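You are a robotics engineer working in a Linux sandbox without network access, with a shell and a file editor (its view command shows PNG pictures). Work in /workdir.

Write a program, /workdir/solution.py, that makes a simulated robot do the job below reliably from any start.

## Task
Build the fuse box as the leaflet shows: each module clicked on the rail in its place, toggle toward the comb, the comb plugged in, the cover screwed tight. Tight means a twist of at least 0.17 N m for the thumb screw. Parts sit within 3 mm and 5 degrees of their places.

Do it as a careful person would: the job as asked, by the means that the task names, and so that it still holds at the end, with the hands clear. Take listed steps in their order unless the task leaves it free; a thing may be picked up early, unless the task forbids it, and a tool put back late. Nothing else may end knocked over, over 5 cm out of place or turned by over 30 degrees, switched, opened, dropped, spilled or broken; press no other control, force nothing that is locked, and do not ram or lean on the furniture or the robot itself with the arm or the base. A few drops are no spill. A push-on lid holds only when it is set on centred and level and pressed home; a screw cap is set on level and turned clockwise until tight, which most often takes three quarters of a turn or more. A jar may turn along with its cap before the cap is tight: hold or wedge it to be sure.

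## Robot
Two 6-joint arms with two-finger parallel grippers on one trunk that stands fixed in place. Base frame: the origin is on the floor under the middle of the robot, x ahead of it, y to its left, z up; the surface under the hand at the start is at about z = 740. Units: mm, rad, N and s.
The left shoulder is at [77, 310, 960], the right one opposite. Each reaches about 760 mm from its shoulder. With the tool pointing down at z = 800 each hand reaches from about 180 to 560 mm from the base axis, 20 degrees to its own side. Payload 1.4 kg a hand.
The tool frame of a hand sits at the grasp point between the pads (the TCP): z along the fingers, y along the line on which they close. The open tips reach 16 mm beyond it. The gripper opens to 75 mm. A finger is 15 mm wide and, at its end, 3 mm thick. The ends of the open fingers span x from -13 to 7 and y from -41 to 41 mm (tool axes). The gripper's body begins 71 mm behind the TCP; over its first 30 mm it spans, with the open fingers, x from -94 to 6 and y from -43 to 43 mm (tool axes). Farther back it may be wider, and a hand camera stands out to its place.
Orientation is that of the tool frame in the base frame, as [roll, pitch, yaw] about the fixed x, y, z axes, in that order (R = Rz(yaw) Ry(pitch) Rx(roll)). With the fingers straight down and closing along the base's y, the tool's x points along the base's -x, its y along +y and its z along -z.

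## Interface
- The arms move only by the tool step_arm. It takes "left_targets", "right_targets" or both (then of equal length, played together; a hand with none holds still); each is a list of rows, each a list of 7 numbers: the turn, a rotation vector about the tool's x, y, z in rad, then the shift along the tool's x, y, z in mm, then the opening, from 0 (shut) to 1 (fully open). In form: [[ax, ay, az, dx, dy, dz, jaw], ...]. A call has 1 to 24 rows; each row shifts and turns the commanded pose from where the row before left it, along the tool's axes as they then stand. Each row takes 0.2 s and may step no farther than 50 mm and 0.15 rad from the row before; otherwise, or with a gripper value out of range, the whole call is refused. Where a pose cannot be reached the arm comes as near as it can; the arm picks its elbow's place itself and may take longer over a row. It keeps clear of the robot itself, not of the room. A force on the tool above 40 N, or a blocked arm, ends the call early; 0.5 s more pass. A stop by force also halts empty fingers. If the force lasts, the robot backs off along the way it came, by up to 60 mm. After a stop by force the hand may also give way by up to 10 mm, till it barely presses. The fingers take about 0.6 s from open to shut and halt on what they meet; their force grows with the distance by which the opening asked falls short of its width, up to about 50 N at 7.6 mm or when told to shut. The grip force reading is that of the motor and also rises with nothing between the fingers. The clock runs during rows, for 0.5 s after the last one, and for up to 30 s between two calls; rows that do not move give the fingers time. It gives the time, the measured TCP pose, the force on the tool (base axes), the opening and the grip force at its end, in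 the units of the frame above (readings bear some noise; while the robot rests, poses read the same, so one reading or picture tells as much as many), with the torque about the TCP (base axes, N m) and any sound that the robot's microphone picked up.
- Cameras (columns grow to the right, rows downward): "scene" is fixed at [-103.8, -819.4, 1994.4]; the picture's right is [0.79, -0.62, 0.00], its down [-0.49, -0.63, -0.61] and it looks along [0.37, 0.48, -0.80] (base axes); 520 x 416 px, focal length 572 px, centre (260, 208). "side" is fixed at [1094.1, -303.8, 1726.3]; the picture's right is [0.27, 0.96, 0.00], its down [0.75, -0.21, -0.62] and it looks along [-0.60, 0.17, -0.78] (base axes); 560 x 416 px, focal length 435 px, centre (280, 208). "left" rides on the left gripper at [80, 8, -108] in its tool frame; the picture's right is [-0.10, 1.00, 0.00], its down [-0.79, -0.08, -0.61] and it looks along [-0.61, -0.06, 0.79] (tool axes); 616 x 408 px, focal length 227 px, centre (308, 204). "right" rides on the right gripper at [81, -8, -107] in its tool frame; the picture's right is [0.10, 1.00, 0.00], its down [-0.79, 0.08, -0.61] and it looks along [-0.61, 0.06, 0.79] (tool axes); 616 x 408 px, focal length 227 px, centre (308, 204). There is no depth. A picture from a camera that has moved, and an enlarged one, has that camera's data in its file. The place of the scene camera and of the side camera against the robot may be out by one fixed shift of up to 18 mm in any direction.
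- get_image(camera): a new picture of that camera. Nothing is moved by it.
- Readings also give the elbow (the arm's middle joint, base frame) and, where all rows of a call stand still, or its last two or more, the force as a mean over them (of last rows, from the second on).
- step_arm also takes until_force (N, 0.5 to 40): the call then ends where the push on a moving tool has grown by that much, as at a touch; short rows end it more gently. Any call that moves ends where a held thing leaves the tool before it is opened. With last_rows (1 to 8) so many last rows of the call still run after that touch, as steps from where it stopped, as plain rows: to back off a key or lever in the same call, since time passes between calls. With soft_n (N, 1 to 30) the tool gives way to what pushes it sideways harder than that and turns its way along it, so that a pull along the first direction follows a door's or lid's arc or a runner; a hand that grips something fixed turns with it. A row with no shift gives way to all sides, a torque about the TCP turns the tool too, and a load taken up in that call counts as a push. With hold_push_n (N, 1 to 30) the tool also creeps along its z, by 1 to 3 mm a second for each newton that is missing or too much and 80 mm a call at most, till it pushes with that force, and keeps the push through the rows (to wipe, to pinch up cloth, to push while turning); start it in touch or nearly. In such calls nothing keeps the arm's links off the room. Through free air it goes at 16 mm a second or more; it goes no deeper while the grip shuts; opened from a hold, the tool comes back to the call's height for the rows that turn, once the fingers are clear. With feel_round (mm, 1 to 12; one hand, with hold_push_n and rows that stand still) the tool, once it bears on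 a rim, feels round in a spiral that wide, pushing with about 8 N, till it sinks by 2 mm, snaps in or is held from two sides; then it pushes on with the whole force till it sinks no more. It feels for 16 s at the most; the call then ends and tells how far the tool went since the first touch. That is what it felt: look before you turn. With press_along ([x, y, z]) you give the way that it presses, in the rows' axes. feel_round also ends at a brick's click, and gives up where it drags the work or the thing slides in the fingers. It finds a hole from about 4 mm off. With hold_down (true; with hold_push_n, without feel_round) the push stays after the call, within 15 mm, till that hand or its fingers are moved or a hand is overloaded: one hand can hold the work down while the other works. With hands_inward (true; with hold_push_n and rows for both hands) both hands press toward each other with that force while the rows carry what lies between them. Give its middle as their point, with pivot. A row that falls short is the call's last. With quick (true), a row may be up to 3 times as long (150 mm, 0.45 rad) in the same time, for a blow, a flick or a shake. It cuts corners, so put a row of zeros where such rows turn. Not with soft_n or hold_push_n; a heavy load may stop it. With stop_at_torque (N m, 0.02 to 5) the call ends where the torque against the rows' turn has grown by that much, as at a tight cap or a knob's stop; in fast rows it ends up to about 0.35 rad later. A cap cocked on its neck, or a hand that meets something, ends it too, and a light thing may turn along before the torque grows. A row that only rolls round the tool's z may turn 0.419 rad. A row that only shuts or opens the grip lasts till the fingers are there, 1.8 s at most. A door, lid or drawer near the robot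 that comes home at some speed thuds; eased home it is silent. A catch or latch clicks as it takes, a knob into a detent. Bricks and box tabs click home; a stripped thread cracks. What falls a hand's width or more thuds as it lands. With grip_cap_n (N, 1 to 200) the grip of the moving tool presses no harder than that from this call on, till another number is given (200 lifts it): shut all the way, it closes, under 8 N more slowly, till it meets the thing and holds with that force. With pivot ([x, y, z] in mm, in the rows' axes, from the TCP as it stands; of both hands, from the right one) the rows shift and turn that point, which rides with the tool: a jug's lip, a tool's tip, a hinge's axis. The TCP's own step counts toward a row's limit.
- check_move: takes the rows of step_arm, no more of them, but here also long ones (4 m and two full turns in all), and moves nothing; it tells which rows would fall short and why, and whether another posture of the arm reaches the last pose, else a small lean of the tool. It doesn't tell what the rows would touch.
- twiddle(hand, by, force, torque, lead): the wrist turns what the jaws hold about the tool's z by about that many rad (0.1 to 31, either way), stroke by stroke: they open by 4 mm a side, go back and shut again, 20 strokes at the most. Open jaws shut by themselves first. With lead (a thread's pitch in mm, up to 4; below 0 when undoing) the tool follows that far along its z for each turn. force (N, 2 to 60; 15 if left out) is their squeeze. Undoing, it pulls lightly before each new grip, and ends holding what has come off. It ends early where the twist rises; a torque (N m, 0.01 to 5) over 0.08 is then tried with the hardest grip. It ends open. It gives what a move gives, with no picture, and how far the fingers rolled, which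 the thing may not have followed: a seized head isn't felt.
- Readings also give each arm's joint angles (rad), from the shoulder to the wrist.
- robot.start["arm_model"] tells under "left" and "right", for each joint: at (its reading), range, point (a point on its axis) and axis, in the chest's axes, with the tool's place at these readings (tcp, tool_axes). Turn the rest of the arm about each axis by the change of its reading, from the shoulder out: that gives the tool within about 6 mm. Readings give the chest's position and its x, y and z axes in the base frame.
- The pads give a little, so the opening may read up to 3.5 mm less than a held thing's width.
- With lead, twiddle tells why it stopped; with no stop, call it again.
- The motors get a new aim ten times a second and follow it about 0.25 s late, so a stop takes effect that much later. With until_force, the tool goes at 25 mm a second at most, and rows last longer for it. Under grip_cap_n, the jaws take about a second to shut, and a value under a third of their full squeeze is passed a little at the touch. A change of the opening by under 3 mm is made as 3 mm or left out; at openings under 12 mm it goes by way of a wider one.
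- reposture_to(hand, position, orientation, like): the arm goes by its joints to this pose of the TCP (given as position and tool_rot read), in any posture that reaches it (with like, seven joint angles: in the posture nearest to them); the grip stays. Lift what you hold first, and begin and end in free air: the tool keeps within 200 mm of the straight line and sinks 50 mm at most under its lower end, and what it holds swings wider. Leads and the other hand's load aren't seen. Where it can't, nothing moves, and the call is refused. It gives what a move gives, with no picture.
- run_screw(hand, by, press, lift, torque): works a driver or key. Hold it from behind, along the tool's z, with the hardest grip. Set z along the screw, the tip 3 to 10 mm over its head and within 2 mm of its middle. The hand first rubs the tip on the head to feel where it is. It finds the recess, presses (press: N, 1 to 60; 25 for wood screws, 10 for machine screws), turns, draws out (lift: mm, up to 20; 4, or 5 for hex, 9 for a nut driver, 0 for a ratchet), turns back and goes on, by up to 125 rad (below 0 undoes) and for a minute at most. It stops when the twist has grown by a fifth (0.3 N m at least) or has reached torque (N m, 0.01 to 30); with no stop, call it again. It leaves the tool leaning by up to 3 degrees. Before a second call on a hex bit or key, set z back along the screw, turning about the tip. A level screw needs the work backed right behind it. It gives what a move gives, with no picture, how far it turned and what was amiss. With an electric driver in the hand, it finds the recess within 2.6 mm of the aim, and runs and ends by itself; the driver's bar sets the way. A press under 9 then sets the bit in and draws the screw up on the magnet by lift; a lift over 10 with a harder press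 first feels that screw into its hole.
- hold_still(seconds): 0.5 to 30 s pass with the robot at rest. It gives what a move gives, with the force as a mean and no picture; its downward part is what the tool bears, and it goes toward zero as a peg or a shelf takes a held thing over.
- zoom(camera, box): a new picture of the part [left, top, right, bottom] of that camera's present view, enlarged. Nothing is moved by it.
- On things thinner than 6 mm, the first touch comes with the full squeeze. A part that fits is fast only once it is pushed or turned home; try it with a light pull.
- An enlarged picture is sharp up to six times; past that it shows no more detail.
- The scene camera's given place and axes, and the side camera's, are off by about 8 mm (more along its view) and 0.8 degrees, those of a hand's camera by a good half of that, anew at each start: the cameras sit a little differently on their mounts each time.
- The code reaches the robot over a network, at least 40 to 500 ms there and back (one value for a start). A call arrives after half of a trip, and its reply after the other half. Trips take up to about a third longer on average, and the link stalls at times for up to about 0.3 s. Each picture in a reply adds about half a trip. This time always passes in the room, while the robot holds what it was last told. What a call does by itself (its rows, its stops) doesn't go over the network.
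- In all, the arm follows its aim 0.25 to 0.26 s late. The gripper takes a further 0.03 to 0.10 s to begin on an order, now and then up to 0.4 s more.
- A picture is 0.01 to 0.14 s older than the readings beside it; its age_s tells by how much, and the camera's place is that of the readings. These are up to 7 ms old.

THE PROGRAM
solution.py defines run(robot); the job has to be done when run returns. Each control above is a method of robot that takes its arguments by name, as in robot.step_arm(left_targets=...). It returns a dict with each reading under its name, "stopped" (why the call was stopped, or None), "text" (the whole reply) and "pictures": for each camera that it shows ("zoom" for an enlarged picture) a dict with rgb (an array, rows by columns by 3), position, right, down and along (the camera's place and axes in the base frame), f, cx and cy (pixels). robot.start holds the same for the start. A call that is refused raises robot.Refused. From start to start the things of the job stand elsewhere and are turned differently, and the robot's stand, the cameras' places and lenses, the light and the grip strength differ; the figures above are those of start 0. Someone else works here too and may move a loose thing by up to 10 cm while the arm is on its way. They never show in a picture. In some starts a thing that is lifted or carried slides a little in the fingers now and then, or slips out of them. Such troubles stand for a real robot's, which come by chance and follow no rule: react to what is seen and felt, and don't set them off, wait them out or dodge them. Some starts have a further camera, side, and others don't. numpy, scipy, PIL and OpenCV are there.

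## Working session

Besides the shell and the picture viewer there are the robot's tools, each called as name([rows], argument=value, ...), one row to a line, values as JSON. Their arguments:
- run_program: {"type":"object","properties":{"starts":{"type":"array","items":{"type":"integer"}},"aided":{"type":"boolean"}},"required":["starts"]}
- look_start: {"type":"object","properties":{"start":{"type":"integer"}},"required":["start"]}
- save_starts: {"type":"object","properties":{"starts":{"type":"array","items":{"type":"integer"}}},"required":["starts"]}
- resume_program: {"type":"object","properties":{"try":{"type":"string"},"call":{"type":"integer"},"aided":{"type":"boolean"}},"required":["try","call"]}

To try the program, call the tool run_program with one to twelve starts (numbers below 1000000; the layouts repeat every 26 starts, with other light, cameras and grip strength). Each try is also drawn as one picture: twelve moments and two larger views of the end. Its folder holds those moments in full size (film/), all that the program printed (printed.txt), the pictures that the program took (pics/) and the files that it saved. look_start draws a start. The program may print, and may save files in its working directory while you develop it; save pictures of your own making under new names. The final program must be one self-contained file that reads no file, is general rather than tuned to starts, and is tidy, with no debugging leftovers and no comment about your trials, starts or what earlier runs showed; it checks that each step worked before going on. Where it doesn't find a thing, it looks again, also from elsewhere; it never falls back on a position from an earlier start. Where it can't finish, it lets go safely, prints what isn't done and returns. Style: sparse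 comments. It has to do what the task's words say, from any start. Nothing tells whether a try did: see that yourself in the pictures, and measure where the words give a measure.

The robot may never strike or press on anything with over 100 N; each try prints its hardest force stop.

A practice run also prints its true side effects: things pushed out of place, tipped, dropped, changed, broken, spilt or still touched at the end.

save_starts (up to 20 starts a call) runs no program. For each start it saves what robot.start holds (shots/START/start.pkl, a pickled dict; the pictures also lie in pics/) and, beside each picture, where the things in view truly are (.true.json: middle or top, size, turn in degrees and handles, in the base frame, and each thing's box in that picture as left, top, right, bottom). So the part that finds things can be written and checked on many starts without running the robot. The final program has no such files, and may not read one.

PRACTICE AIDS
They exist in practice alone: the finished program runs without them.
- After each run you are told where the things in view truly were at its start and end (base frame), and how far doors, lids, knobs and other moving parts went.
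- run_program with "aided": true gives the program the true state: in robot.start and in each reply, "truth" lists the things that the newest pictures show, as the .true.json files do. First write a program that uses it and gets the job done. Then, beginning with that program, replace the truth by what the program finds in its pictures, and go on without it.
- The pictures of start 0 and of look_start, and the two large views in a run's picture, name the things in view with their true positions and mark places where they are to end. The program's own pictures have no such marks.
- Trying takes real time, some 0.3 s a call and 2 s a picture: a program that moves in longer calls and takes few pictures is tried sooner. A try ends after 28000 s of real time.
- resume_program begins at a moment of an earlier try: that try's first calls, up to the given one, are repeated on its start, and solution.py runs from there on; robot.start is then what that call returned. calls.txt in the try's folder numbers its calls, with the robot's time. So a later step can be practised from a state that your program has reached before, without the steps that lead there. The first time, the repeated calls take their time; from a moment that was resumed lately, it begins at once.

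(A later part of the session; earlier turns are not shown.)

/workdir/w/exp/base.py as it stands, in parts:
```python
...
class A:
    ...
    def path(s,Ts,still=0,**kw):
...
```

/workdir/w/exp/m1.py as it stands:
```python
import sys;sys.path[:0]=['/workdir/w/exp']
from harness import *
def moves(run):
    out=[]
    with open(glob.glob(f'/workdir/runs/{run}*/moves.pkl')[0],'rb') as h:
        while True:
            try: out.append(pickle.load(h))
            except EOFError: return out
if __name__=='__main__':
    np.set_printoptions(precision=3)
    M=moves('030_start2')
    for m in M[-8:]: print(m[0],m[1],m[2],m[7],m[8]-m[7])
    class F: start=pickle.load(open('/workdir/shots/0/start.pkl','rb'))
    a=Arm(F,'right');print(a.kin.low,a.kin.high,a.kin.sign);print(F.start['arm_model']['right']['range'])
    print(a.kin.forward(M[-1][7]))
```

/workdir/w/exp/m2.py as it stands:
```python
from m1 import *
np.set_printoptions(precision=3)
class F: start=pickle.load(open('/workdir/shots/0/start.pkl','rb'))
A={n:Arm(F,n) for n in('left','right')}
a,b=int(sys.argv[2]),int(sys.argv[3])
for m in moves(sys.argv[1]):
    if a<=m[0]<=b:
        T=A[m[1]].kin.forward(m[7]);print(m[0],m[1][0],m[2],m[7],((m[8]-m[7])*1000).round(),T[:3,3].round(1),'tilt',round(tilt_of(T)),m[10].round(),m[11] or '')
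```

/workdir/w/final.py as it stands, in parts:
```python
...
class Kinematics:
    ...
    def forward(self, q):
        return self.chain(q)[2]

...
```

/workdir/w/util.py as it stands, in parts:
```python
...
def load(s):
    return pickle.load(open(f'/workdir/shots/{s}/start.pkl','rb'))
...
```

```bash
cd /workdir/runs; grep -B14 -A8 "STOP" 044_start22/log.txt | cut -c1-170; cd ../w/exp; python3 m2.py 044_start22 444 456; cd ../../runs; grep -B7 -A1 "blocked" 044_start4/log.txt | grep -v "box \(left\|right\)" | cut -c1-150
```

```text
[440] held earth leakage module 0.58 0.61 [0. 0. 0. 0. 0. 0.]
[440] aligned 6.5 [ 0.3 -0.8  0.4  0.1  0.6 -0. ]
[441]   dip [0. 0. 0.] [ 0.3 -0.7  7.3  0.1  0.5 -0. ] [-1.7  3.   3. ]
[442]   feed 4.79 [ 0.1 -1.   7.  -0.1 -0.1  0.2] [ 7.2 -5.8 -2.2]
[443]   feed 2.29 [ 0.1 -1.3  6.4 -0.1 -0.1  0.1] [-1.4  0.1  4.5]
[444]   feed -0.21 [ 0.  -1.1  5.9 -0.1 -0.1  0.1] [ 0.2 -0.3  4.5]
[445]   press 3 [-0.1 -1.   4.9] [ 1.1 -1.9  8.8]
[446]   press 6 [-0.5 -0.8  3.7] [ 1.1 -1.4 11.5]
[448] box left 0.56 off [-0.1  0.3 -1.3 -1.2  6.3  0.6]
[449] held earth leakage module 0.56 0.59 [0. 0. 0. 0. 0. 0.]
[449]   stuck [-0.3 -1.1  5.  -0.1 -0.3  0. ]
[450]   press 8 [-0.4 -0.8  3.4] [-0.9  0.6 12.9]
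[451]   press 13 [-0.9 -0.7  1.7] [-0.8  0.1 18.6]
[452] heard: snap
[452] STOP left stopped in row 3 (left hand): the force on the tool passed its limit at 40 N (the readings are from after the stop); the commanded pose is now the measure
[453]   press 18 [-0.2 -1.1  0.4] [-0.4  0.7  0.3]
[459] box left 0.58 off [-0.2  0.8 -0.4  1.6  5.   0.1]
[460] inspect earth leakage module 0.65 [-0.3 -0.6  0.7 -0.4 -0.1 -0.3]
[460] == STATE earth leakage module t 813.2 cpu 69.51 wall 966.07
[460] chain orange breaker ['left 44.8 fit']
[463] around breaker board 0.46 115 0.04 [ 1.   4.8 -0.5]
[463] around red breaker 0.63 329 0.04 [-1.9 -1.3 -0.8]
[463] track orange breaker 0.59 [-2.  -1.4 -2.2] z 749.9
444 l follow [-0.864  0.546  0.11  -0.671  0.012 -0.723] [ -1.  26.  19. -29.   5. -12.] [316.2  47.8 843.1] tilt 1 [ 0. -0.  4.] 
445 l push [-0.864  0.546  0.115 -0.677  0.011 -0.723] [ -1.  42.  24. -26.  -5. -12.] [315.8  47.8 841.9] tilt 1 [ 1. -2.  9.] 
446 l push [-0.865  0.548  0.118 -0.68   0.01  -0.723] [  0.  56.  30. -25. -16. -12.] [315.2  47.8 840.6] tilt 1 [ 1. -1. 11.] 
447 l press [-0.864  0.546  0.117 -0.679  0.013 -0.723] [ -2.  26.  13. -21.   5. -12.] [316.2  48.3 841.5] tilt 1 [-0. -0.  6.] 
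450 l push [-0.862  0.549  0.118 -0.681  0.009 -0.724] [ -3.  64.  37. -27. -23. -11.] [315.9  48.4 840. ] tilt 1 [-1.  1. 13.] 
451 l push [-0.864  0.554  0.119 -0.683  0.007 -0.726] [ -2.  86.  51. -29. -41.  -9.] [315.3  48.1 838.3] tilt 1 [-1.  0. 19.] 
453 l push [-0.863  0.559  0.115 -0.684  0.012 -0.729] [ 0.  0.  2. -2. -2. -0.] [316.7  48.4 837.4] tilt 1 [-0.  1.  0.] stopped in row 3 (left hand): the force on the tool passed its limit at 40 N (the readings are from after the stop); the commanded pose is now the measured one
454 l relax [-0.864  0.557  0.116 -0.684  0.014 -0.729] [-1. -8. -6.  4.  4.  3.] [316.7  48.3 837.8] tilt 1 [ 1. -1. -2.] 
455 l grip [-0.864  0.557  0.115 -0.683  0.014 -0.729] [-1. -8. -5.  4.  4.  3.] [316.6  48.3 837.9] tilt 1 [ 2. -2. -1.] 
456 l release [-0.864  0.557  0.116 -0.683  0.014 -0.73 ] [-1. -8. -5.  4.  4.  4.] [316.5  48.2 837.9] tilt 1 [ 2. -1. -1.] 
[722] inspect blue breaker 0.44 [-0.1 -0.3  0.4 -0.3  0.1 -0.1]
[722] == STATE blue breaker t 1210.7 cpu 141.45 wall 1432.68
[722] chain blue breaker ['left 44.8 fit']
[725] around breaker board 0.4 93 0.01 [ 0.1 -4.5  0.7]
[725] around yellow breaker 0.53 285 0.03 [ 9.3 -2.6  4.1]
[725] track blue breaker 0.55 [ 9.7 -0.9  2.8] z 754.9
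[727] track blue breaker 0.59 [-0.9  0.2 -2.5] z 752.1
[729] blocked [-22.5   3.9  -8.8] [-2.6 -0.5  1. ]
[730] TROUBLE Trying again: something was in the way.
[730] == STATE trouble t 1228.4 cpu 142.6 wall 1448.62
[738] chain blue breaker ['left 44.8 fit']
[742] around breaker board 0.31 173 0.02 [8.5 3.5 0.1]
[742] around yellow breaker 0.61 266 0.02 [-2.5  1.8  0.2]
[742] track blue breaker 0.51 [ 9.8  1.9 -0.1] z 751.6
[744] track blue breaker 0.57 [ 1.2 -2.7 -0.1] z 751.6
[745] blocked [-12.7   0.6  -9.5] [6.3 0.7 4.8]
[746] TROUBLE Trying again: something was in the way.
--
[936] held yellow breaker 0.46 0.49 [0. 0. 0. 0. 0. 0.]
[943] held yellow breaker 0.52 0.55 [0. 0. 0. 0. 0. 0.]
[943] aligned 83 [ 2.1 -0.4  0.7 -0.1  0.1  0.2]
[948] held yellow breaker 0.53 0.56 [0. 0. 0. 0. 0. 0.]
[948] aligned 83 [-1.   1.   0.4  0.3  0.4  0. ]
[950] blocked [  2.1  -4.6 -14.8] [ 3.9 -7.5 14. ]
[951] TROUBLE Trying again: something was in the way.
--
[1223] inspect green bar 0.64 [-0.1  0.3  0.   0.1  1.8 -0. ]
[1229] inspect blue bar 0.52 [-0.2  0.6  0.   1.2  0.   0.3]
[1229] chain cover ['right 6.2 fit']
[1235] around cover board 0.44 208 0.1 [ 3.1 -6.7 -0.4]
[1235] track cover 0.65 [ 5.2  7.7 -0.2] z 751.7
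[1237] track cover 0.58 [-1.2  1.4  0.5] z 753.0
[1240] blocked [ -4.8   2.7 -13.5] [-1.2 -1.3  3.2]
[1241] TROUBLE Trying again: something was in the way.
--
[1378] detect thumb screw 0.28 (array([ 355.2, -218.2,  752.2]), array([-0.1, -0.1,  1. ]))
[1386] track thumb screw 0.26 [ 1.8 -4.9  1.9] z 739.3
[1386] detect thumb screw 0.27 (array([ 355.2, -218.2,  752.2]), array([-0.1, -0.1,  1. ]))
[1386] detect thumb screw 0.3 (array([ 366.7, -220.2,  748.4]), array([0.1, 0.9, 0.5]))
[1386] chain thumb screw ['left 24.4 stand', 'left 24.4 fit']
[1392] track thumb screw 0.44 [ 1.9 -1.8 -2.4] z 738.6
[1394] track thumb screw 0.47 [ 1.  -0.7 -0.3] z 738.2
[1403] blocked [ -1.9   6.4 -14.1] [-4.3  9.8  2.7]
[1404] TROUBLE Trying again: something was in the way.
--
[1453] detect thumb screw 0.25 (array([ 300.5, -499.6,  751.7]), array([-0.,  1.,  0.]))
[1460] detect thumb screw 0.32 (array([ 301.2, -500.6,  751.8]), array([-0.,  1.,  0.]))
[1468] detect thumb screw 0.36 (array([ 300.5, -499.6,  751.7]), array([-0.,  1.,  0.]))
[1468] detect thumb screw 0.46 (array([ 300.5, -499.6,  751.7]), array([-0.,  1.,  0.]))
[1468] chain thumb screw ['right 24.4 stand', 'right 24.4 fit']
[1471] track thumb screw 0.4 [-0.3  1.5  0.3] z 740.2
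[1473] track thumb screw 0.45 [-0.3  0.6  1.5] z 738.8
[1480] blocked [-1.7  6.  -7.6] [  4.5 -10.5   1.5]
[1481] TROUBLE Trying again: something was in the way.
```

```bash
cd /workdir/w/exp; for r in "723 730" "739 746" "946 951" "1232 1241" "1392 1404" "1473 1481"; do python3 m2.py 044_start4 $r | cut -c1-130; echo; done; python3 - <<'EOF'
from m1 import *
class F: start=pickle.load(open('/workdir/shots/4/start.pkl','rb'))
np.set_printoptions(precision=3)
for n in('left','right'):
    a=Arm(F,n);print(a.kin.low,a.kin.high)
EOF
```

```text
723 l follow [-0.128  1.037 -1.003 -0.285 -0.038 -1.436] [  4.  19. -12. 134.   1.  -8.] [608.9 267.3 910.1] tilt 15 [-18.   2.  -
726 l follow [-0.142  1.127 -1.012 -0.304 -0.037 -1.433] [-11.  28. -26. 110.   4.  15.] [607.8 259.6 866. ] tilt 11 [-18.   4.  -
728 l follow [-0.141  1.139 -1.006 -0.305 -0.042 -1.433] [ -2.  36.   7.  61. -10.   2.] [605.9 259.7 858.3] tilt 10 [6. 0. 6.] 
729 l follow [-0.14   1.173 -1.044 -0.307 -0.038 -1.433] [-1. 30.  8. 94. -3.  3.] [610.8 260.2 851.3] tilt 10 [-3. -0.  1.] 
730 l follow [-0.14   1.143 -1.016 -0.335 -0.033 -1.433] [ -4. -24. -35. -10.  15.   2.] [614.7 260.6 860.3] tilt 12 [-1.  0. -4.]

740 l follow [ 0.001  1.059 -1.025 -0.28  -0.302 -1.558] [  2.   1.  -3. 120. -12. -12.] [616.2 293.6 902.2] tilt 22 [-7. -1. -4.]
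743 l follow [-0.034  1.157 -1.06  -0.309 -0.273 -1.539] [-11.  -4.  54.  90.  -3.  12.] [621.2 278.7 861.3] tilt 20 [8. 2. 2.] 
745 l follow [-0.043  1.158 -1.067 -0.316 -0.281 -1.525] [ -9.   9.  37.  38. -17.   9.] [623.2 271.9 862.9] tilt 20 [6. 1. 5.] 
746 l follow [-0.03   1.148 -1.045 -0.34  -0.281 -1.538] [  8. -51.  38. -35.  -3.  -9.] [626.5 279.4 863.3] tilt 21 [16. -1.  0.]

946 l trim [-0.983  0.805 -0.649 -0.237 -0.044 -0.66 ] [-1. 24. -6. 20.  3.  1.] [323.8 -60.7 920.9] tilt 5 [-1.  1.  2.] 
949 l follow [-0.982  0.782 -0.571 -0.292 -0.042 -0.66 ] [ -1. -20.   9. -23.   1.   0.] [322.6 -57.  911.3] tilt 5 [  7. -10.   4
950 l follow [-0.984  0.777 -0.55  -0.309 -0.033 -0.659] [  3.  47.  41. -69.  -6.   0.] [322.6 -56.5 908.2] tilt 5 [ 4. -8. 14.] 
951 l follow [-0.984  0.769 -0.601 -0.256 -0.032 -0.661] [ -0.  11. -17.  13.   1.   3.] [322.5 -55.7 924.5] tilt 5 [-7. 10. -4.] 

1233 r follow [-0.431  1.061 -1.069 -0.296  0.122  0.541] [  6.   3.  29. -11.  13.  14.] [ 541.8 -523.7  909.1] tilt 19 [-12.   6
1236 r follow [-0.408  1.073 -0.873 -0.454  0.108  0.524] [  7.  11.  -8. -10. -10. -12.] [ 542.9 -512.7  852.6] tilt 16 [-3.  0. 
1238 r trim [-0.409  1.071 -0.875 -0.467  0.13   0.529] [  0. -31.   1. -13.  18.  15.] [ 547.6 -511.6  854.2] tilt 17 [ 7. -3. -2
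1239 r trim [-0.411  1.071 -0.883 -0.463  0.129  0.527] [  1. -35.   7.  -4.   4.   3.] [ 547.8 -513.1  856.4] tilt 17 [16. -8.  2
1240 r follow [-0.404  1.075 -0.879 -0.504  0.122  0.524] [  8.  42. -20.   2. -17. -15.] [ 557.  -513.9  855. ] tilt 19 [-1. -1. 
1241 r follow [-0.416  1.051 -0.896 -0.48   0.123  0.535] [ -5. -28. -11.  21.   1.  10.] [ 554.6 -520.3  871.2] tilt 20 [11. -4. 

1393 l follow [-1.164  1.277 -0.988 -0.571  0.113 -2.004] [  7.  31. -22.  -8. -11. -13.] [ 354.  -234.7  803.8] tilt 17 [-7. 16. 
1395 l trim [-1.201  1.298 -0.984 -0.605  0.156 -2.001] [-2. 16. -7. -7. 18.  6.] [ 341.5 -245.1  795.8] tilt 19 [ 2. -5.  1.] 
1396 l trim [-1.197  1.289 -0.992 -0.612  0.181 -1.997] [  0. -23.   4.  -5.  17.  10.] [ 348.9 -246.   805.3] tilt 21 [-0.  2. -2
1397 l trim [-1.195  1.287 -1.009 -0.595  0.181 -1.993] [ 2.  0. 13.  3.  4. 12.] [ 350.3 -245.8  811.1] tilt 21 [-1.  3.  1.] 
1398 l trim [-1.195  1.325 -1.054 -0.581  0.183 -1.986] [  4.  -2.  42. -15.  17.  11.] [ 351.1 -246.5  802.8] tilt 21 [ 0. -1.  2
1399 l trim [-1.194  1.337 -1.068 -0.55   0.183 -1.988] [  4. -20.  11.  -7.   4.   4.] [ 349.2 -241.2  797.3] tilt 19 [-1.  1. -2
1400 l follow [-1.183  1.342 -0.988 -0.647  0.185 -1.997] [  9. -50.  19. -16.   2. -12.] [ 355.9 -239.6  775.9] tilt 20 [  4. -14
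1401 l trim [-1.183  1.337 -1.007 -0.642  0.173 -2.002] [  3. -48.  17. -10. -13. -12.] [ 356.  -245.   784.6] tilt 20 [  4. -12. 
1402 l trim [-1.184  1.33  -1.014 -0.634  0.173 -2.002] [  4. -42.   4.   2. -17. -13.] [ 356.1 -246.   790.4] tilt 21 [-1.  0. -3
1403 l follow [-1.183  1.339 -1.026 -0.66   0.181 -2.004] [  5.  32. -13.  -7.  15. -15.] [ 359.8 -251.7  791.9] tilt 22 [-4. 10. 
1404 l follow [-1.184  1.305 -1.016 -0.651  0.181 -2.004] [  2. -31. -31.  21.  -1.  -0.] [ 360.2 -252.8  807.9] tilt 23 [ 0.  1. 

1474 r trim [-0.997  1.168 -0.45  -0.175  0.373 -0.194] [ -5.  21. -17.  19.  20.  15.] [ 298.2 -542.4  776.4] tilt 37 [-5. 10.  3
1475 r trim [-0.994  1.168 -0.451 -0.173  0.377 -0.19 ] [-2.  1. -1.  0. 22. 20.] [ 299.5 -541.6  777.1] tilt 37 [-0.  1. -1.] 
1476 r trim [-0.992  1.168 -0.45  -0.173  0.381 -0.181] [-1.  0. -3.  2. 20. 16.] [ 300.1 -540.9  777.2] tilt 37 [-1.  1.  0.] 
1477 r follow [-0.974  1.244 -0.515 -0.118  0.387 -0.187] [  7.  25.  -8.  19.  19. -14.] [ 302.4 -531.9  766.8] tilt 41 [-4.  6. 
1478 r trim [-0.976  1.25  -0.519 -0.103  0.387 -0.188] [ 2. 26.  4. 11. -2.  3.] [ 300.8 -530.1  767.8] tilt 42 [-6.  9.  5.] 
1479 r trim [-0.975  1.25  -0.519 -0.103  0.387 -0.185] [  1.  31.   0. -21.  -1.  20.] [ 300.7 -530.1  767.6] tilt 42 [-4.  6.  6
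1480 r follow [-0.972  1.223 -0.474 -0.148  0.389 -0.197] [ 13.  -3.  30. -35.  22. -10.] [ 302.4 -529.1  766.1] tilt 40 [  4. -10
1481 r follow [-0.986  1.22  -0.508 -0.118  0.374 -0.178] [ -7. -22. -13.  14. -14.  12.] [ 299.1 -537.6  773. ] tilt 40 [-1.  3. 

[-3.019 -1.536 -1.06  -3.107 -1.536 -2.059] [ 2.583  2.059  1.484 -0.06   1.536  2.059]
[-2.583 -1.536 -1.06  -3.107 -1.536 -2.059] [ 3.019  2.059  1.484 -0.06   1.536  2.059]
```

```bash
cd /workdir/w/exp; cat m1.py | head -20; cat > m3.py <<'EOF'
from m1 import *
import glob,os
np.set_printoptions(precision=3)
rows=[]
for d in sorted(glob.glob('/workdir/runs/04[34]_start*')):
    for m in moves(os.path.basename(d)):
        lag=m[8]-m[7]
        if m[2]=='follow' and not m[11]: rows.append((os.path.basename(d),m[0],m[1][0],m[7],lag,m[10]))
print(len(rows))
for r in rows:
    if r[4][3]>0.06: print(r[0],r[1],r[2],r[3],(r[4]*1000).round(),r[5].round())
print('high q3 ok')
for r in rows:
    if r[0]=='044_start4' and r[2]=='l' and r[3][3]>-0.3: print(r[0],r[1],r[2],r[3],(r[4]*1000).round())
EOF
python3 m3.py | cut -c1-150 | head -70
```

```text
import sys;sys.path[:0]=['/workdir/w/exp']
from harness import *
def moves(run):
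    out=[]
    with open(glob.glob(f'/workdir/runs/{run}*/moves.pkl')[0],'rb') as h:
        while True:
            try: out.append(pickle.load(h))
            except EOFError: return out
if __name__=='__main__':
    np.set_printoptions(precision=3)
    M=moves('030_start2')
    for m in M[-8:]: print(m[0],m[1],m[2],m[7],m[8]-m[7])
    class F: start=pickle.load(open('/workdir/shots/0/start.pkl','rb'))
    a=Arm(F,'right');print(a.kin.low,a.kin.high,a.kin.sign);print(F.start['arm_model']['right']['range'])
    print(a.kin.forward(M[-1][7]))
11767
044_start24 827 r [-0.005  1.045 -1.049 -0.218 -0.036  1.654] [ -2.  18.  -2.  88. -12.  16.] [-16.  -0.  -5.]
044_start4 723 l [-0.128  1.037 -1.003 -0.285 -0.038 -1.436] [  4.  19. -12. 134.   1.  -8.] [-18.   2.  -6.]
044_start4 726 l [-0.142  1.127 -1.012 -0.304 -0.037 -1.433] [-11.  28. -26. 110.   4.  15.] [-18.   4.  -3.]
044_start4 728 l [-0.141  1.139 -1.006 -0.305 -0.042 -1.433] [ -2.  36.   7.  61. -10.   2.] [6. 0. 6.]
044_start4 729 l [-0.14   1.173 -1.044 -0.307 -0.038 -1.433] [-1. 30.  8. 94. -3.  3.] [-3. -0.  1.]
044_start4 740 l [ 0.001  1.059 -1.025 -0.28  -0.302 -1.558] [  2.   1.  -3. 120. -12. -12.] [-7. -1. -4.]
044_start4 743 l [-0.034  1.157 -1.06  -0.309 -0.273 -1.539] [-11.  -4.  54.  90.  -3.  12.] [8. 2. 2.]
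044_start4 758 l [ 0.044  1.008 -0.957 -0.253 -0.047  1.55 ] [ 12.  23.  -8.  93. -14.  10.] [-16.  -2.  -5.]
044_start4 776 l [ 0.053  1.056 -0.95  -0.261 -0.066  1.552] [ -1.  21. -34. 107. -11.  -0.] [-19.  -0.  -6.]
044_start4 857 l [-0.096  1.059 -1.046 -0.316 -0.297 -1.458] [  5.   5.   2. 150. -13. -14.] [-18.  -1.  -7.]
044_start4 871 l [-0.139  1.037 -0.984 -0.251 -0.3   -1.422] [  0. -23. -32.  77.   1.  -1.] [14. -2. -0.]
044_start8 617 l [ 0.057  1.077 -1.045 -0.235 -0.023 -1.595] [-1. -4. 19. 84.  6. -3.] [-16.  -1.  -6.]
high q3 ok
044_start4 12 l [-0.337  0.134  0.049 -0.166 -0.005  0.686] [ -6.  11. -19.  14.   6.  12.]
044_start4 19 l [ 0.024  0.019 -0.212 -0.164 -0.042  0.666] [  8. -21. -19.  -6. -12.   0.]
044_start4 26 l [ 0.603  0.466 -0.522 -0.216 -0.013  0.717] [  9.  20. -19.  -7.  10.   9.]
044_start4 34 l [-0.176  0.339 -0.382 -0.208  0.027 -0.695] [ -5. -32.  18.  -7.  10. -19.]
044_start4 41 l [ 0.785  0.023  0.054 -0.163 -0.007  0.003] [ 12. -23.  16.   9.  -9.  10.]
044_start4 87 l [ 0.547  0.206 -0.188 -0.085  0.012 -0.457] [  9. -25.  15.   9.   8. -12.]
044_start4 95 l [-0.871  0.251 -0.263 -0.16   0.007 -0.615] [ -8.   2.  -3.  -7.   9. -13.]
044_start4 116 l [-0.002 -0.068  0.103 -0.086 -0.005 -0.002] [ -8. -15.  14.   9.   4.   2.]
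044_start4 123 l [ 0.791  0.045  0.053 -0.169 -0.    -0.01 ] [  7.  11. -17. -13.  -0.  12.]
044_start4 236 l [ 0.773  0.01   0.063 -0.262 -0.047 -0.022] [ 13. -21. -25.  18.   8.  12.]
044_start4 581 l [-0.311  0.553 -0.433 -0.295 -0.067 -1.286] [ 2. 18. -8.  8.  4. -3.]
044_start4 582 l [-0.256  0.585 -0.485 -0.259 -0.026  0.01 ] [  8.  20. -14.  12.  10.  12.]
044_start4 589 l [-0.194  0.588 -0.461 -0.288 -0.046  1.082] [ 10.   1.  15. -13. -11.  12.]
044_start4 597 l [-0.294  0.55  -0.395 -0.279 -0.044 -1.092] [ -8. -29.  11.  -0.   6. -14.]
044_start4 676 l [-0.902  0.561 -0.361 -0.297 -0.041 -0.735] [-10.  25. -39.  27.   7.  10.]
044_start4 723 l [-0.128  1.037 -1.003 -0.285 -0.038 -1.436] [  4.  19. -12. 134.   1.  -8.]
044_start4 737 l [-0.862  0.254 -0.225 -0.229 -0.037  0.016] [ -7. -27.  16. -13.   3.  14.]
044_start4 740 l [ 0.001  1.059 -1.025 -0.28  -0.302 -1.558] [  2.   1.  -3. 120. -12. -12.]
044_start4 753 l [-0.856  0.241 -0.199 -0.232 -0.039  0.01 ] [-11. -20.   9.  -9.  14.  20.]
044_start4 758 l [ 0.044  1.008 -0.957 -0.253 -0.047  1.55 ] [ 12.  23.  -8.  93. -14.  10.]
044_start4 761 l [ 0.044  1.075 -0.875 -0.265 -0.032  1.566] [  1.  30. -14.   1.  11.   9.]
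044_start4 776 l [ 0.053  1.056 -0.95  -0.261 -0.066  1.552] [ -1.  21. -34. 107. -11.  -0.]
044_start4 811 l [-0.982  0.705 -0.559 -0.166  0.121 -0.624] [  6.  18. -15.  13.  -6.  -7.]
044_start4 816 l [-1.     0.717 -0.599 -0.173  0.124 -0.613] [ -8.   9.  -5. -13.   8.  10.]
044_start4 817 l [-0.985  0.743 -0.592 -0.169  0.112 -0.62 ] [  4.  26. -23.  16.  -1.  -8.]
044_start4 818 l [-0.989  0.792 -0.598 -0.167  0.111 -0.625] [ -0.  21. -19.  16.  13.  -7.]
044_start4 825 l [-0.99   0.833 -0.569 -0.194  0.11  -0.622] [ 4. 20. -9.  3. -4. -8.]
044_start4 826 l [-0.984  0.86  -0.567 -0.211  0.108 -0.627] [  9.  22. -33.   6.  -5.  -6.]
044_start4 827 l [-0.986  0.897 -0.578 -0.224  0.106 -0.625] [  2.  17. -24.   7.  -5.  -0.]
044_start4 828 l [-0.986  0.92  -0.579 -0.238  0.101 -0.628] [  1.  26. -10.   7.  -3.  -9.]
044_start4 834 l [-0.987  0.936 -0.519 -0.299  0.112 -0.631] [ -4. -37.   5.   5.  22.   3.]
044_start4 853 l [-1.005  0.946 -0.589 -0.228  0.109 -0.617] [ -6.  31. -32.  21.   5.   9.]
044_start4 854 l [-1.016  0.913 -0.65  -0.174  0.117 -0.607] [ -9. -22.  -3.   0.  15.  12.]
044_start4 860 l [-0.13   1.109 -0.986 -0.276 -0.285 -1.44 ] [-10.  36. -24.  53.  11.  16.]
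044_start4 871 l [-0.139  1.037 -0.984 -0.251 -0.3   -1.422] [  0. -23. -32.  77.   1.  -1.]
044_start4 932 l [-0.983  0.775 -0.729 -0.16  -0.04  -0.665] [ -6.  17. -16.  12.   5.  13.]
044_start4 937 l [-0.983  0.797 -0.706 -0.195 -0.042 -0.661] [  0.   9.  30. -18.   3.   1.]
044_start4 938 l [-0.982  0.801 -0.658 -0.241 -0.042 -0.661] [  1.  14.  23. -14.   4.   0.]
044_start4 949 l [-0.982  0.782 -0.571 -0.292 -0.042 -0.66 ] [ -1. -20.   9. -23.   1.   0.]
044_start4 951 l [-0.984  0.769 -0.601 -0.256 -0.032 -0.661] [ -0.  11. -17.  13.   1.   3.]
044_start4 954 l [-0.986  0.796 -0.693 -0.176 -0.032 -0.66 ] [ 1. 15. -9.  5.  3.  1.]
044_start4 958 l [ 0.787  0.014  0.057 -0.26  -0.032 -0.023] [  5. -28.  15. -11.  -8.  18.]
044_start4 965 l [-0.984  0.754 -0.704 -0.16  -0.038 -0.665] [ -9.  35. -21.   3.   1.  -9.]
044_start4 970 l [-0.983  0.778 -0.716 -0.184 -0.037 -0.654] [ -2.  26. -33.  -5.  -1.  11.]
044_start4 971 l [-0.983  0.791 -0.667 -0.226 -0.037 -0.656] [ -1.  24.   4.  -2.   0. -13.]
044_start4 972 l [-0.981  0.806 -0.655 -0.241 -0.049 -0.666] [-2. 18. 15. -9. -4. -6.]
044_start4 997 l [-0.984  0.817 -0.615 -0.292 -0.038 -0.656] [  1. -51.  24. -14.   5.   0.]
044_start4 1055 l [-1.006  0.812 -0.799 -0.164 -0.046 -0.636] [ -5.  21. -17.  10.  13.  11.]
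044_start4 1060 l [-1.002  0.855 -0.789 -0.183 -0.047 -0.635] [ -0.  16. -15.  -1.   8.   1.]
044_start4 1061 l [-1.     0.89  -0.808 -0.179 -0.037 -0.635] [  2.  17. -22.  14.  15.   1.]
044_start4 1079 l [-1.001  0.875 -0.724 -0.248 -0.044 -0.632] [  1. -43.   9.  -5.   4.  -1.]
044_start4 1111 l [ 0.772 -0.004  0.052 -0.238 -0.038 -0.007] [ 15. -18.  12.  11.   1.   3.]
044_start4 1219 l [ 0.773  0.005  0.057 -0.248 -0.038 -0.007] [ 15. -23.  13.  13.   8.   3.]
044_start4 1231 l [ 0.784  0.002  0.056 -0.248 -0.04  -0.024] [  7. -16.  13.  13.  -4.  17.]
044_start4 1249 l [-0.859  0.258 -0.227 -0.274 -0.041  0.043] [ -5.  15. -15.  -8.   6. -10.]
044_start4 1251 l [-0.958  0.559 -0.375 -0.295 -0.046  0.008] [ -8.  21. -19.   1.   5.  -9.]
```

```bash
cd /workdir/runs; sed -n '722,732p' 044_start4/calls.txt | cut -c1-220; cd ../w/exp; python3 - <<'EOF'
from m1 import *
np.set_printoptions(precision=3)
class F: start=pickle.load(open('/workdir/shots/4/start.pkl','rb'))
a=Arm(F,'left')
for m in moves('044_start4'):
    if 723<=m[0]<=730:
        print(m[0],'m0',m[4],'a0',m[5]);print('   aims',m[6][[0,-1]].ravel(),'min q2',m[6][:,2].min());print('   m1',m[7],'aim pose',a.kin.forward(m[8])[:3,3], 'motors',a.kin.forward(m[7])[:3,3])
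print(a.kin.points, a.kin.upper,a.kin.fore,a.kin.bend,F.start['arm_model']['left']['range'])
EOF
```

```text
722 1211.7 s zoom
723 1217.8 s step_arm
724 1218.9 s reposture_to
725 1219.2 s zoom
726 1221.7 s step_arm
727 1222.0 s zoom
728 1224.1 s step_arm
729 1226.4 s step_arm
730 1228.4 s step_arm
731 1229.5 s reposture_to
732 1230.7 s step_arm
723 m0 [-0.9    0.598 -0.147 -0.543 -0.042 -0.737] a0 [-0.902  0.571 -0.177 -0.521 -0.038 -0.738]
   aims [-0.888  0.631 -0.175 -0.524 -0.038 -0.749 -0.124  1.057 -1.015 -0.151 -0.036 -1.444] min q2 -1.0149739199730548
   m1 [-0.128  1.037 -1.003 -0.285 -0.038 -1.436] aim pose [578.783 273.462 898.612] motors [609.024 267.225 910.211]
726 m0 [-0.128  1.055 -1.03  -0.272 -0.037 -1.437] a0 [-0.124  1.057 -1.015 -0.151 -0.036 -1.444]
   aims [-0.147  1.08  -1.019 -0.247 -0.033 -1.425 -0.154  1.155 -1.038 -0.194 -0.032 -1.418] min q2 -1.038058869948588
   m1 [-0.142  1.127 -1.012 -0.304 -0.037 -1.433] aim pose [583.503 257.628 856.017] motors [607.924 259.487 866.088]
728 m0 [-0.142  1.125 -1.014 -0.306 -0.037 -1.433] a0 [-0.154  1.155 -1.038 -0.194 -0.032 -1.418]
   aims [-0.145  1.154 -1.004 -0.275 -0.05  -1.432 -0.143  1.174 -0.999 -0.244 -0.052 -1.431] min q2 -1.003561897050962
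   m1 [-0.141  1.139 -1.006 -0.305 -0.042 -1.433] aim pose [585.528 259.461 836.102] motors [606.017 259.56  858.351]
729 m0 [-0.141  1.139 -1.006 -0.305 -0.042 -1.433] a0 [-0.143  1.174 -0.999 -0.244 -0.052 -1.431]
   aims [-0.143  1.169 -1.015 -0.274 -0.039 -1.432 -0.141  1.203 -1.036 -0.213 -0.042 -1.43 ] min q2 -1.036085419184371
   m1 [-0.14   1.173 -1.044 -0.307 -0.038 -1.433] aim pose [583.058 263.02  831.562] motors [610.905 260.101 851.32 ]
730 m0 [-0.14   1.173 -1.044 -0.307 -0.038 -1.433] a0 [-0.141  1.203 -1.036 -0.213 -0.042 -1.43 ]
   aims [-0.142  1.142 -1.033 -0.311 -0.022 -1.432 -0.144  1.118 -1.051 -0.345 -0.018 -1.431] min q2 -1.051009914284809
   m1 [-0.14   1.143 -1.016 -0.335 -0.033 -1.433] aim pose [626.127 258.976 885.207] motors [614.859 260.509 860.42 ]
[[  60.1    300.1    919.1  ]
 [  80.134  300.109  960.   ]
 [  80.162  300.106 1223.968]
 [ 325.115  300.087 1284.004]
 [ 364.566  300.123 1209.981]
 [ 325.05   300.12  1174.68 ]] 263.968367832545 252.2025567703557 1.3304425357400012 [[-2.58309, 3.01942], [-1.53589, 2.05949], [0.0, 0.0], [0.03491, 3.05433], [-1.53589, 1.53589], [0.03491, 3.10669], [-2.05949, 2.05949]]
```

```bash
cd /workdir/w/exp; cat > m3.py <<'EOF'
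from m1 import *
import glob,os
np.set_printoptions(precision=3)
rows=[]
for d in sorted(glob.glob('/workdir/runs/04[0-4]_start*')):
    if not os.path.exists(d+'/moves.pkl'): continue
    for m in moves(os.path.basename(d)):
        lag=m[8]-m[7]
        if m[2] in('follow','trim') and not m[11]: rows.append((os.path.basename(d),m[0],m[1][0],m[7],lag,m[10],m[8]))
A=np.array([r[6] for r in rows]);L=np.array([r[4] for r in rows])
print('rows: aim q2 bins; cols: aim q3 bins; n / max lag3')
for name,sel in(('|roll|<1.2',abs(A[:,5])<1.2),('|roll|>1.2',abs(A[:,5])>=1.2)):
    print(name)
    for lo,hi in((-1.1,-1.0),(-1.0,-.95),(-.95,-.9),(-.9,-.8),(-.8,-.5),(-.5,2)):
        print(lo,hi,end=': ')
        for a,b in((-.15,0),(-.2,-.15),(-.25,-.2),(-.3,-.25),(-.4,-.3),(-.6,-.4),(-3,-.6)):
            k=sel&(A[:,2]>=lo)&(A[:,2]<hi)&(A[:,3]>=a)&(A[:,3]<b)
            print(f'{k.sum():5d}/{L[k,3].max()*1000 if k.any() else 0:4.0f}',end=' ')
        print()
for r in rows:
    if r[6][2]<-.93 and r[6][3]>-.25: print(r[0],r[1],r[2],r[6],(r[4]*1000).round(),r[5].round())
EOF
python3 m3.py | cut -c1-150 | head -60
```

```text
rows: aim q2 bins; cols: aim q3 bins; n / max lag3
|roll|<1.2
-1.1 -1.0:     9/  33     6/  26     1/ -19     0/   0     5/  35    12/  22    20/  34 
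-1.0 -0.95:    77/ 100    11/  18     3/   9     2/  20     2/  11     9/  20    20/  27 
-0.95 -0.9:   168/ 101    32/  33    16/  31     4/  18     5/  15    21/  25    44/  35 
-0.9 -0.8:   328/  56   111/  33    65/  29    41/  33    40/  24    71/  31   145/  34 
-0.8 -0.5:   340/  44   300/  47   418/  57   376/  31   800/  35   614/  33   638/  32 
-0.5 2:   450/  37   645/  27   475/  40   371/  51  1252/  49  3943/  47  6247/  52 
|roll|>1.2
-1.1 -1.0:    18/  88    13/ 150    10/  94     9/  38     7/  31     3/  -7     9/  21 
-1.0 -0.95:    13/  57    11/ 107     7/  61     7/  26     2/  -7     4/  10    15/  41 
-0.95 -0.9:    24/  26    10/  45    20/  27    13/  19    11/   6    10/   8     8/  21 
-0.9 -0.8:    24/  31    23/  25    20/  21    29/  29    44/  33    21/  26    46/  36 
-0.8 -0.5:     8/  21    14/  34    66/  27    74/  31   177/  28   170/  27   114/  38 
-0.5 2:     0/   0     0/   0     0/   0     6/  20    53/  23   600/  29  6690/  55 
041_start0 917 r [-0.253  1.145 -1.119 -0.071 -0.273  1.888] [  5.  21. -15.   8. -20.  20.] [-13.   2.  -1.]
041_start0 920 r [-0.307  1.188 -0.984 -0.191 -0.251  1.918] [-6. 25.  8. -7.  3. 14.] [2. 0. 3.]
041_start0 922 r [-0.301  1.198 -0.999 -0.183 -0.224  1.878] [ -2.  14.   3.  -0.  13. -16.] [-14.   4.  -1.]
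041_start0 923 r [-0.299  1.155 -1.008 -0.162 -0.268  1.895] [ -2. -29.  11.   0. -19.  -0.] [ 0. -0. -2.]
041_start0 924 r [-0.311  1.137 -0.937 -0.236 -0.27   1.918] [ -9. -45.  41. -31. -17.  17.] [14. -4.  0.]
041_start0 931 r [-0.311  1.092 -1.084 -0.11  -0.296  1.913] [ -1. -66.  29. -27. -36.   3.] [ 5. -2. -4.]
042_start0 707 l [-1.011  0.895 -0.956 -0.052  0.008 -0.511] [-10.  14.  -9.  12.  13.  17.] [-6. 12. -5.]
042_start0 712 l [-1.002  0.925 -0.957 -0.065 -0.018 -0.523] [ -2.  35. -43.  19.  -5.   2.] [-3.  7. -2.]
042_start0 713 l [-1.001  0.965 -0.959 -0.106 -0.023 -0.506] [  0.  28. -39.   4. -10.  14.] [-5.  9. -3.]
042_start0 715 l [-1.     0.915 -0.94  -0.09  -0.002 -0.524] [  1. -34.  -8.  -7.  14.  -2.] [ 6. -7.  0.]
042_start0 716 l [-1.001  0.942 -0.942 -0.064 -0.013 -0.523] [ -1.  -9. -10.  18.   4.  -1.] [ 4. -6.  2.]
042_start0 717 l [-0.999  0.943 -0.942 -0.06  -0.014 -0.522] [  2.  -7. -13.  21.   3.  -0.] [-0.  0. -1.]
042_start0 720 l [-1.001  0.943 -0.938 -0.052 -0.013 -0.543] [ -0.  -7. -10.  15.   3. -18.] [-3.  4. -3.]
042_start0 721 l [-1.     0.942 -0.938 -0.082 -0.013 -0.544] [ -0.  -8. -11.   3.   5. -17.] [ 1. -2. -0.]
042_start0 722 l [-1.     0.913 -0.937 -0.054 -0.014 -0.528] [  0. -35.  -7.   7.   2.  -3.] [-2.  3. -6.]
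042_start0 723 l [-1.     0.94  -0.94  -0.079 -0.013 -0.527] [ -1. -10. -10. -12.   4.  -2.] [-2.  3. -3.]
042_start0 726 l [-1.     0.941 -0.939 -0.086 -0.013 -0.527] [ 0. -9. -8. -9.  4. -2.] [ 1. -1. -0.]
042_start0 859 r [-0.369  1.014 -0.936 -0.203 -0.006  1.995] [  6.  20. -10.  -4.  -4.  21.] [-15.   6.  -3.]
042_start0 862 r [-0.403  1.121 -0.955 -0.187 -0.025  2.004] [ -7.  25. -26.  12. -15.  14.] [-10.   5.  -2.]
042_start0 864 r [-0.378  1.125 -0.935 -0.223 -0.007  1.993] [ 3. 27. -5. -8.  1.  3.] [-2. -0.  3.]
042_start0 865 r [-0.383  1.131 -0.935 -0.211 -0.034  1.97 ] [ -0.  29. -15.   5. -15. -16.] [-9.  2.  0.]
042_start1 438 l [-0.154  1.032 -0.937 -0.066  0.007 -1.378] [  5.  21. -12.   8.   7. -19.] [-16.   2.  -3.]
042_start1 570 l [-0.254  1.042 -0.948 -0.101 -0.024 -1.285] [  2.  15.   7. -10. -11. -14.] [-15.   3.  -3.]
042_start1 573 l [-0.258  1.132 -0.944 -0.139 -0.032 -1.271] [ -0.  21.  -2. -14.  -9.   0.] [-13.   4.  -1.]
042_start1 575 l [-0.26   1.141 -0.937 -0.161 -0.036 -1.269] [ -0.  26.  -9.  -8. -11.   2.] [ 0. -0.  2.]
042_start13 438 l [-0.154  1.032 -0.937 -0.066  0.007 -1.378] [  5.  21. -12.   8.   7. -19.] [-16.   2.  -3.]
042_start13 570 l [-0.254  1.042 -0.948 -0.101 -0.024 -1.285] [  2.  15.   7. -10. -11. -14.] [-15.   3.  -3.]
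042_start13 573 l [-0.258  1.132 -0.944 -0.139 -0.032 -1.271] [ -0.  21.  -2. -14.  -9.   0.] [-13.   4.  -1.]
042_start13 575 l [-0.26   1.141 -0.937 -0.161 -0.036 -1.269] [ -0.  26.  -9.  -8. -11.   2.] [ 0. -0.  2.]
042_start2 779 l [-0.975  0.891 -0.932 -0.083 -0.035 -0.556] [ -4.  16. -13.  10.  -3.  10.] [-8. 12. -6.]
042_start2 785 l [-0.954  0.97  -0.962 -0.083 -0.008 -0.574] [  7.  22. -24.  18.  15.  -4.] [-9. 12. -6.]
042_start2 786 l [-0.96   0.979 -0.945 -0.073 -0.037 -0.572] [ 2. 26. -6. 21. -9. -0.] [-0.  0.  2.]
042_start2 787 l [-0.961  0.987 -0.947 -0.069 -0.038 -0.572] [  0.  29. -10.  23.  -6.  -1.] [-2.  3.  0.]
042_start2 788 l [-0.961  0.99  -0.945 -0.087 -0.009 -0.572] [ 1. 14. -9.  6. 18. -1.] [-7. 10. -3.]
042_start2 789 l [-0.961  0.929 -0.944 -0.089 -0.022 -0.572] [  1. -35. -10.   2.   6.  -0.] [ 4. -5. -2.]
042_start4 653 l [-0.153  1.124 -0.956 -0.225 -0.045 -1.438] [ -9.  32. -39.  32.  -7.  -2.] [-16.   3.  -2.]
042_start4 717 l [-0.085  1.013 -0.938 -0.225 -0.314 -1.483] [  7.  25. -18.  16. -12. -15.] [ 0. -2.  2.]
042_start4 790 l [-1.007  0.904 -0.963 -0.071 -0.031 -0.662] [ -6.  20. -18.  90.   6.  12.] [-3.  5. -3.]
042_start4 795 l [-1.001  0.907 -0.963 -0.069 -0.035 -0.656] [ -1.  20. -20.  97.   3.  13.] [-10.  13.  -8.]
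042_start4 796 l [-0.998  0.928 -0.948 -0.115 -0.036 -0.667] [ 1. 14. -4. 50.  1.  3.] [-2.  4. -1.]
042_start4 798 l [-0.998  0.951 -0.932 -0.088 -0.039 -0.667] [  1.  30. -62.  69.   1.   5.] [-7. 12. -6.]
042_start4 813 l [-0.994  0.936 -0.94  -0.08  -0.035 -0.67 ] [  2. -18.   2.  90.   4.   2.] [-6.  8. -7.]
042_start4 830 l [-1.008  0.89  -0.941 -0.071 -0.034 -0.68 ] [ -5.  21. -24.  86.   0. -11.] [-9. 15. -8.]
042_start4 836 l [-1.     0.934 -0.962 -0.092 -0.039 -0.667] [ 2.  5.  5. 80.  0.  1.] [-6. 10. -6.]
042_start4 840 l [-0.982  0.962 -0.935 -0.078 -0.039 -0.666] [ 9. 13.  2. 92.  3.  2.] [-5.  4. -3.]Traceback (most recent call last):
  File "/workdir/w/exp/m3.py", line 21, in <module>
    if r[6][2]<-.93 and r[6][3]>-.25: print(r[0],r[1],r[2],r[6],(r[4]*1000).round(),r[5].round())
                                      ~~~~~^^^^^^^^^^^^^^^^^^^^^^^^^^^^^^^^^^^^^^^^^^^^^^^^^^^^^^
BrokenPipeError: [Errno 32] Broken pipe
```

```bash
cd /workdir/runs; grep -v "box \(left\|right\)\|around" 044_start18/log.txt > /tmp/l18; grep -B16 -A10 "green bar does not" /tmp/l18 | cut -c1-150; echo; sed -n '/chain comb/,/STATE comb/p' /tmp/l18 | grep -v "aligned\|feed" | cut -c1-150 | head -50
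```

```text
[282] closed green bar 11.2 of 11.9
[285] held green bar 0.51 0.63 [ 0.4 -0.2 -0.4  0.5 -0.2  0.5]
[285] chain green bar ['left 11.9 fit']
[289] held green bar 0.54 0.58 [0. 0. 0. 0. 0. 0.]
[291] held green bar 0.54 0.58 [0. 0. 0. 0. 0. 0.]
[298] held green bar 0.51 0.55 [ 0.7 -0.1 -0.7  0.3  0.6 -0.3]
[298] aligned 8.2 [ 0.3 -0.3 -0.5  0.5  0.7  0.2]
[299]   dip [0. 0. 0.] [ 0.2 -0.1  7.   0.5  0.7  0.2] [-3.4  4.   1.3]
[300]   feed 4.52 [-0.5  0.9  0.6  0.2  0.3 -0.1] [ 8.7 -9.5 -0.9]
[301]   feed 2.02 [-0.2  0.5  0.7  0.1  0.3  0. ] [ 6.5 -6.8 -0.5]
[302]   feed -0.48 [-0.3  0.6  0.4  0.1  0.3  0. ] [ 5.9 -5.9  0.5]
[303]   feed -2.98 [-0.3  0.5  0.1  0.1  0.3  0. ] [ 3.9 -5.1  3. ]
[304]   feed -5.48 [-0.2  0.5 -0.2  0.1  0.2  0. ] [ 3.1 -2.8  6.9]
[305]   press 5 [-0.4 -0.3 -0.9] [ 3.8 -3.8 12.8]
[306]   press 10 [-1.1 -0.1 -2.3] [-1.2  0.8 16.8]
[314] inspect green bar 0.61 [ 0.2  2.2  2.9  1.1 -0.3 -0.1]
[314] TROUBLE Trying again: the green bar does not sit in its place.
[314] == STATE trouble t 547.4 cpu 52.99 wall 678.36
[320] chain green bar ['right 11.9 fit']
[326] track green bar 0.74 [ 1.6 -1.7  0.9] z 763.5
[328] track green bar 0.72 [-0.5 -0.4  0.4] z 763.8
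[331] at grasp [ 0.6 -0.2  0.2  0.1 -0.1 -0.1]
[332] closed green bar 11.2 of 11.9
[335] held green bar 0.55 0.61 [-0.2  0.1 -0.2 -0.2 -0.2  0.1]
[335] chain green bar ['right 11.9 fit']
[338] held green bar 0.65 0.68 [0. 0. 0. 0. 0. 0.]
[340] held green bar 0.64 0.68 [0. 0. 0. 0. 0. 0.]

[899] chain comb ['right 11.8 stand', 'right 11.8 air', 'left 6.6 fit']
[904] track comb 0.48 [-6.7 -0.9 -0.3] z 739.6
[906] track comb 0.44 [-0.6  0.4  0.2] z 740.0
[910] at grasp [-0.1  0.5 -0.3  0.   0.1 -0.2]
[911] closed comb 10.9 of 11.8
[914] held comb 0.5 0.58 [ 0.1  0.1  0.4  0.4 -0.2 -0.3]
[914] chain comb ['right 11.8 stand', 'right 11.8 air', 'left 6.6 fit']
[918] held comb 0.45 0.49 [-0.4  0.  -1.1 -1.3  2.5 -0.2]
[923] set down comb [ 0.4  1.8 -1.4  0.5 -0.1 -0. ]
[929] track comb 0.45 [ 1.3 -0.7 -0.9] z 740.0
[929] chain comb ['right 11.8 air', 'left 6.6 fit']
[934] track comb 0.49 [-0.5  1.6 -1.5] z 738.8
[936] track comb 0.48 [-1.  -0.1 -1.5] z 737.4
[941] at grasp [ 1.2  0.5  0.6  0.1 -0.2 -0.3]
[942] closed comb 11.2 of 11.8
[945] held comb 0.23 0.49 [ 0.5  0.3  0.2  0.7 -0.1  1. ]
[945] chain comb ['right 11.8 air', 'left 6.6 fit']
[948] held comb 0.38 0.41 [0. 0. 0. 0. 0. 0.]
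[953] offered 0.47 0.6 0.32 0.37 [1.1 0.5 4.2 1.3 0.6 2. ] [ 0.  -0.2 -0.   0.9  0.8  0.6]
[956] offered 0.44 0.48 0.29 0.31 [-0.3 -1.9  0.1 -1.9 -0.2 -1.3] [ 0.1  1.4 -1.  -2.2  0.8  1.4]
[964] closed comb 16.9 of 6.6
[966] TROUBLE Trying again: the fingers missed the comb.
[966] == STATE trouble t 1559.0 cpu 123.4 wall 1798.68
[974] chain comb ['right 11.8 air', 'left 6.6 fit']
[979] held comb 0.3 0.37 [ 0.2 -0.2 -1.5 -0.3 -3.1  0.3]
[984] offered 0.43 0.61 0.33 0.37 [1.5 0.6 4.2 0.4 0.2 1.9] [ 0.1 -0.3  0.4 -0.3  0.4  0.7]
[987] offered 0.43 0.5 0.25 0.32 [-0.5 -0.9  0.1 -1.1 -0.1 -0.9] [-0.1  0.7 -0.7 -1.6  0.4  0.7]
[992] closed comb 16.9 of 6.6
[994] TROUBLE Trying again: the fingers missed the comb.
[994] == STATE trouble t 1622.2 cpu 128.39 wall 1880.79
[1002] chain comb ['right 11.8 air', 'left 6.6 fit']
[1007] held comb 0.34 0.39 [ 0.1 -0.1 -0.4 -0.5 -2.5  0.4]
[1012] offered 0.49 0.61 0.31 0.37 [1.2 0.4 3.3 0.6 0.3 1.9] [ 0.1 -0.4  0.5 -0.3  0.5  0.8]
[1015] offered 0.43 0.52 0.25 0.33 [-0.2 -0.9 -0.  -1.1 -0.2 -0.9] [ 0.1  0.9 -0.6 -1.6  0.5  0.8]
[1020] closed comb 6.0 of 6.6
[1026] held comb 0.36 0.54 [ 1.3  0.4  1.8 -2.4 -0.3  0.1]
[1028] chain comb ['left 6.6 fit']
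[1032] held comb 0.35 0.49 [ 0.   0.5 -2.2 -1.2 -1.5 -0.2]
[1034] held comb 0.49 0.53 [ 0.  0.  0. -0.  0.  0.]
[1042] held comb 0.45 0.48 [ 0.  0.  0. -0.  0.  0.]
[1045] held comb 0.46 0.49 [ 0.  0.  0. -0.  0.  0.]
[1051] held comb 0.45 0.48 [ 0.  0.  0. -0.  0.  0.]
[1052]   dip [0. 0. 0.] [-0.1 -0.1  8.2  0.4  0.4  0.2] [-3.9  4.8  0.4]
[1058]   press 5 [ 0.7 -0.9 -2. ] [ 1.1 -2.5  9.4]
[1059]   press 10 [ 0.1 -0.5 -4.5] [-1.2  1.2 14.1]
[1067] inspect comb 0.42 [ 1.4  0.1  0.6  0.2  1.2 -0.1]
[1067] == STATE comb t 1748.7 cpu 136.51 wall 2059.82
```

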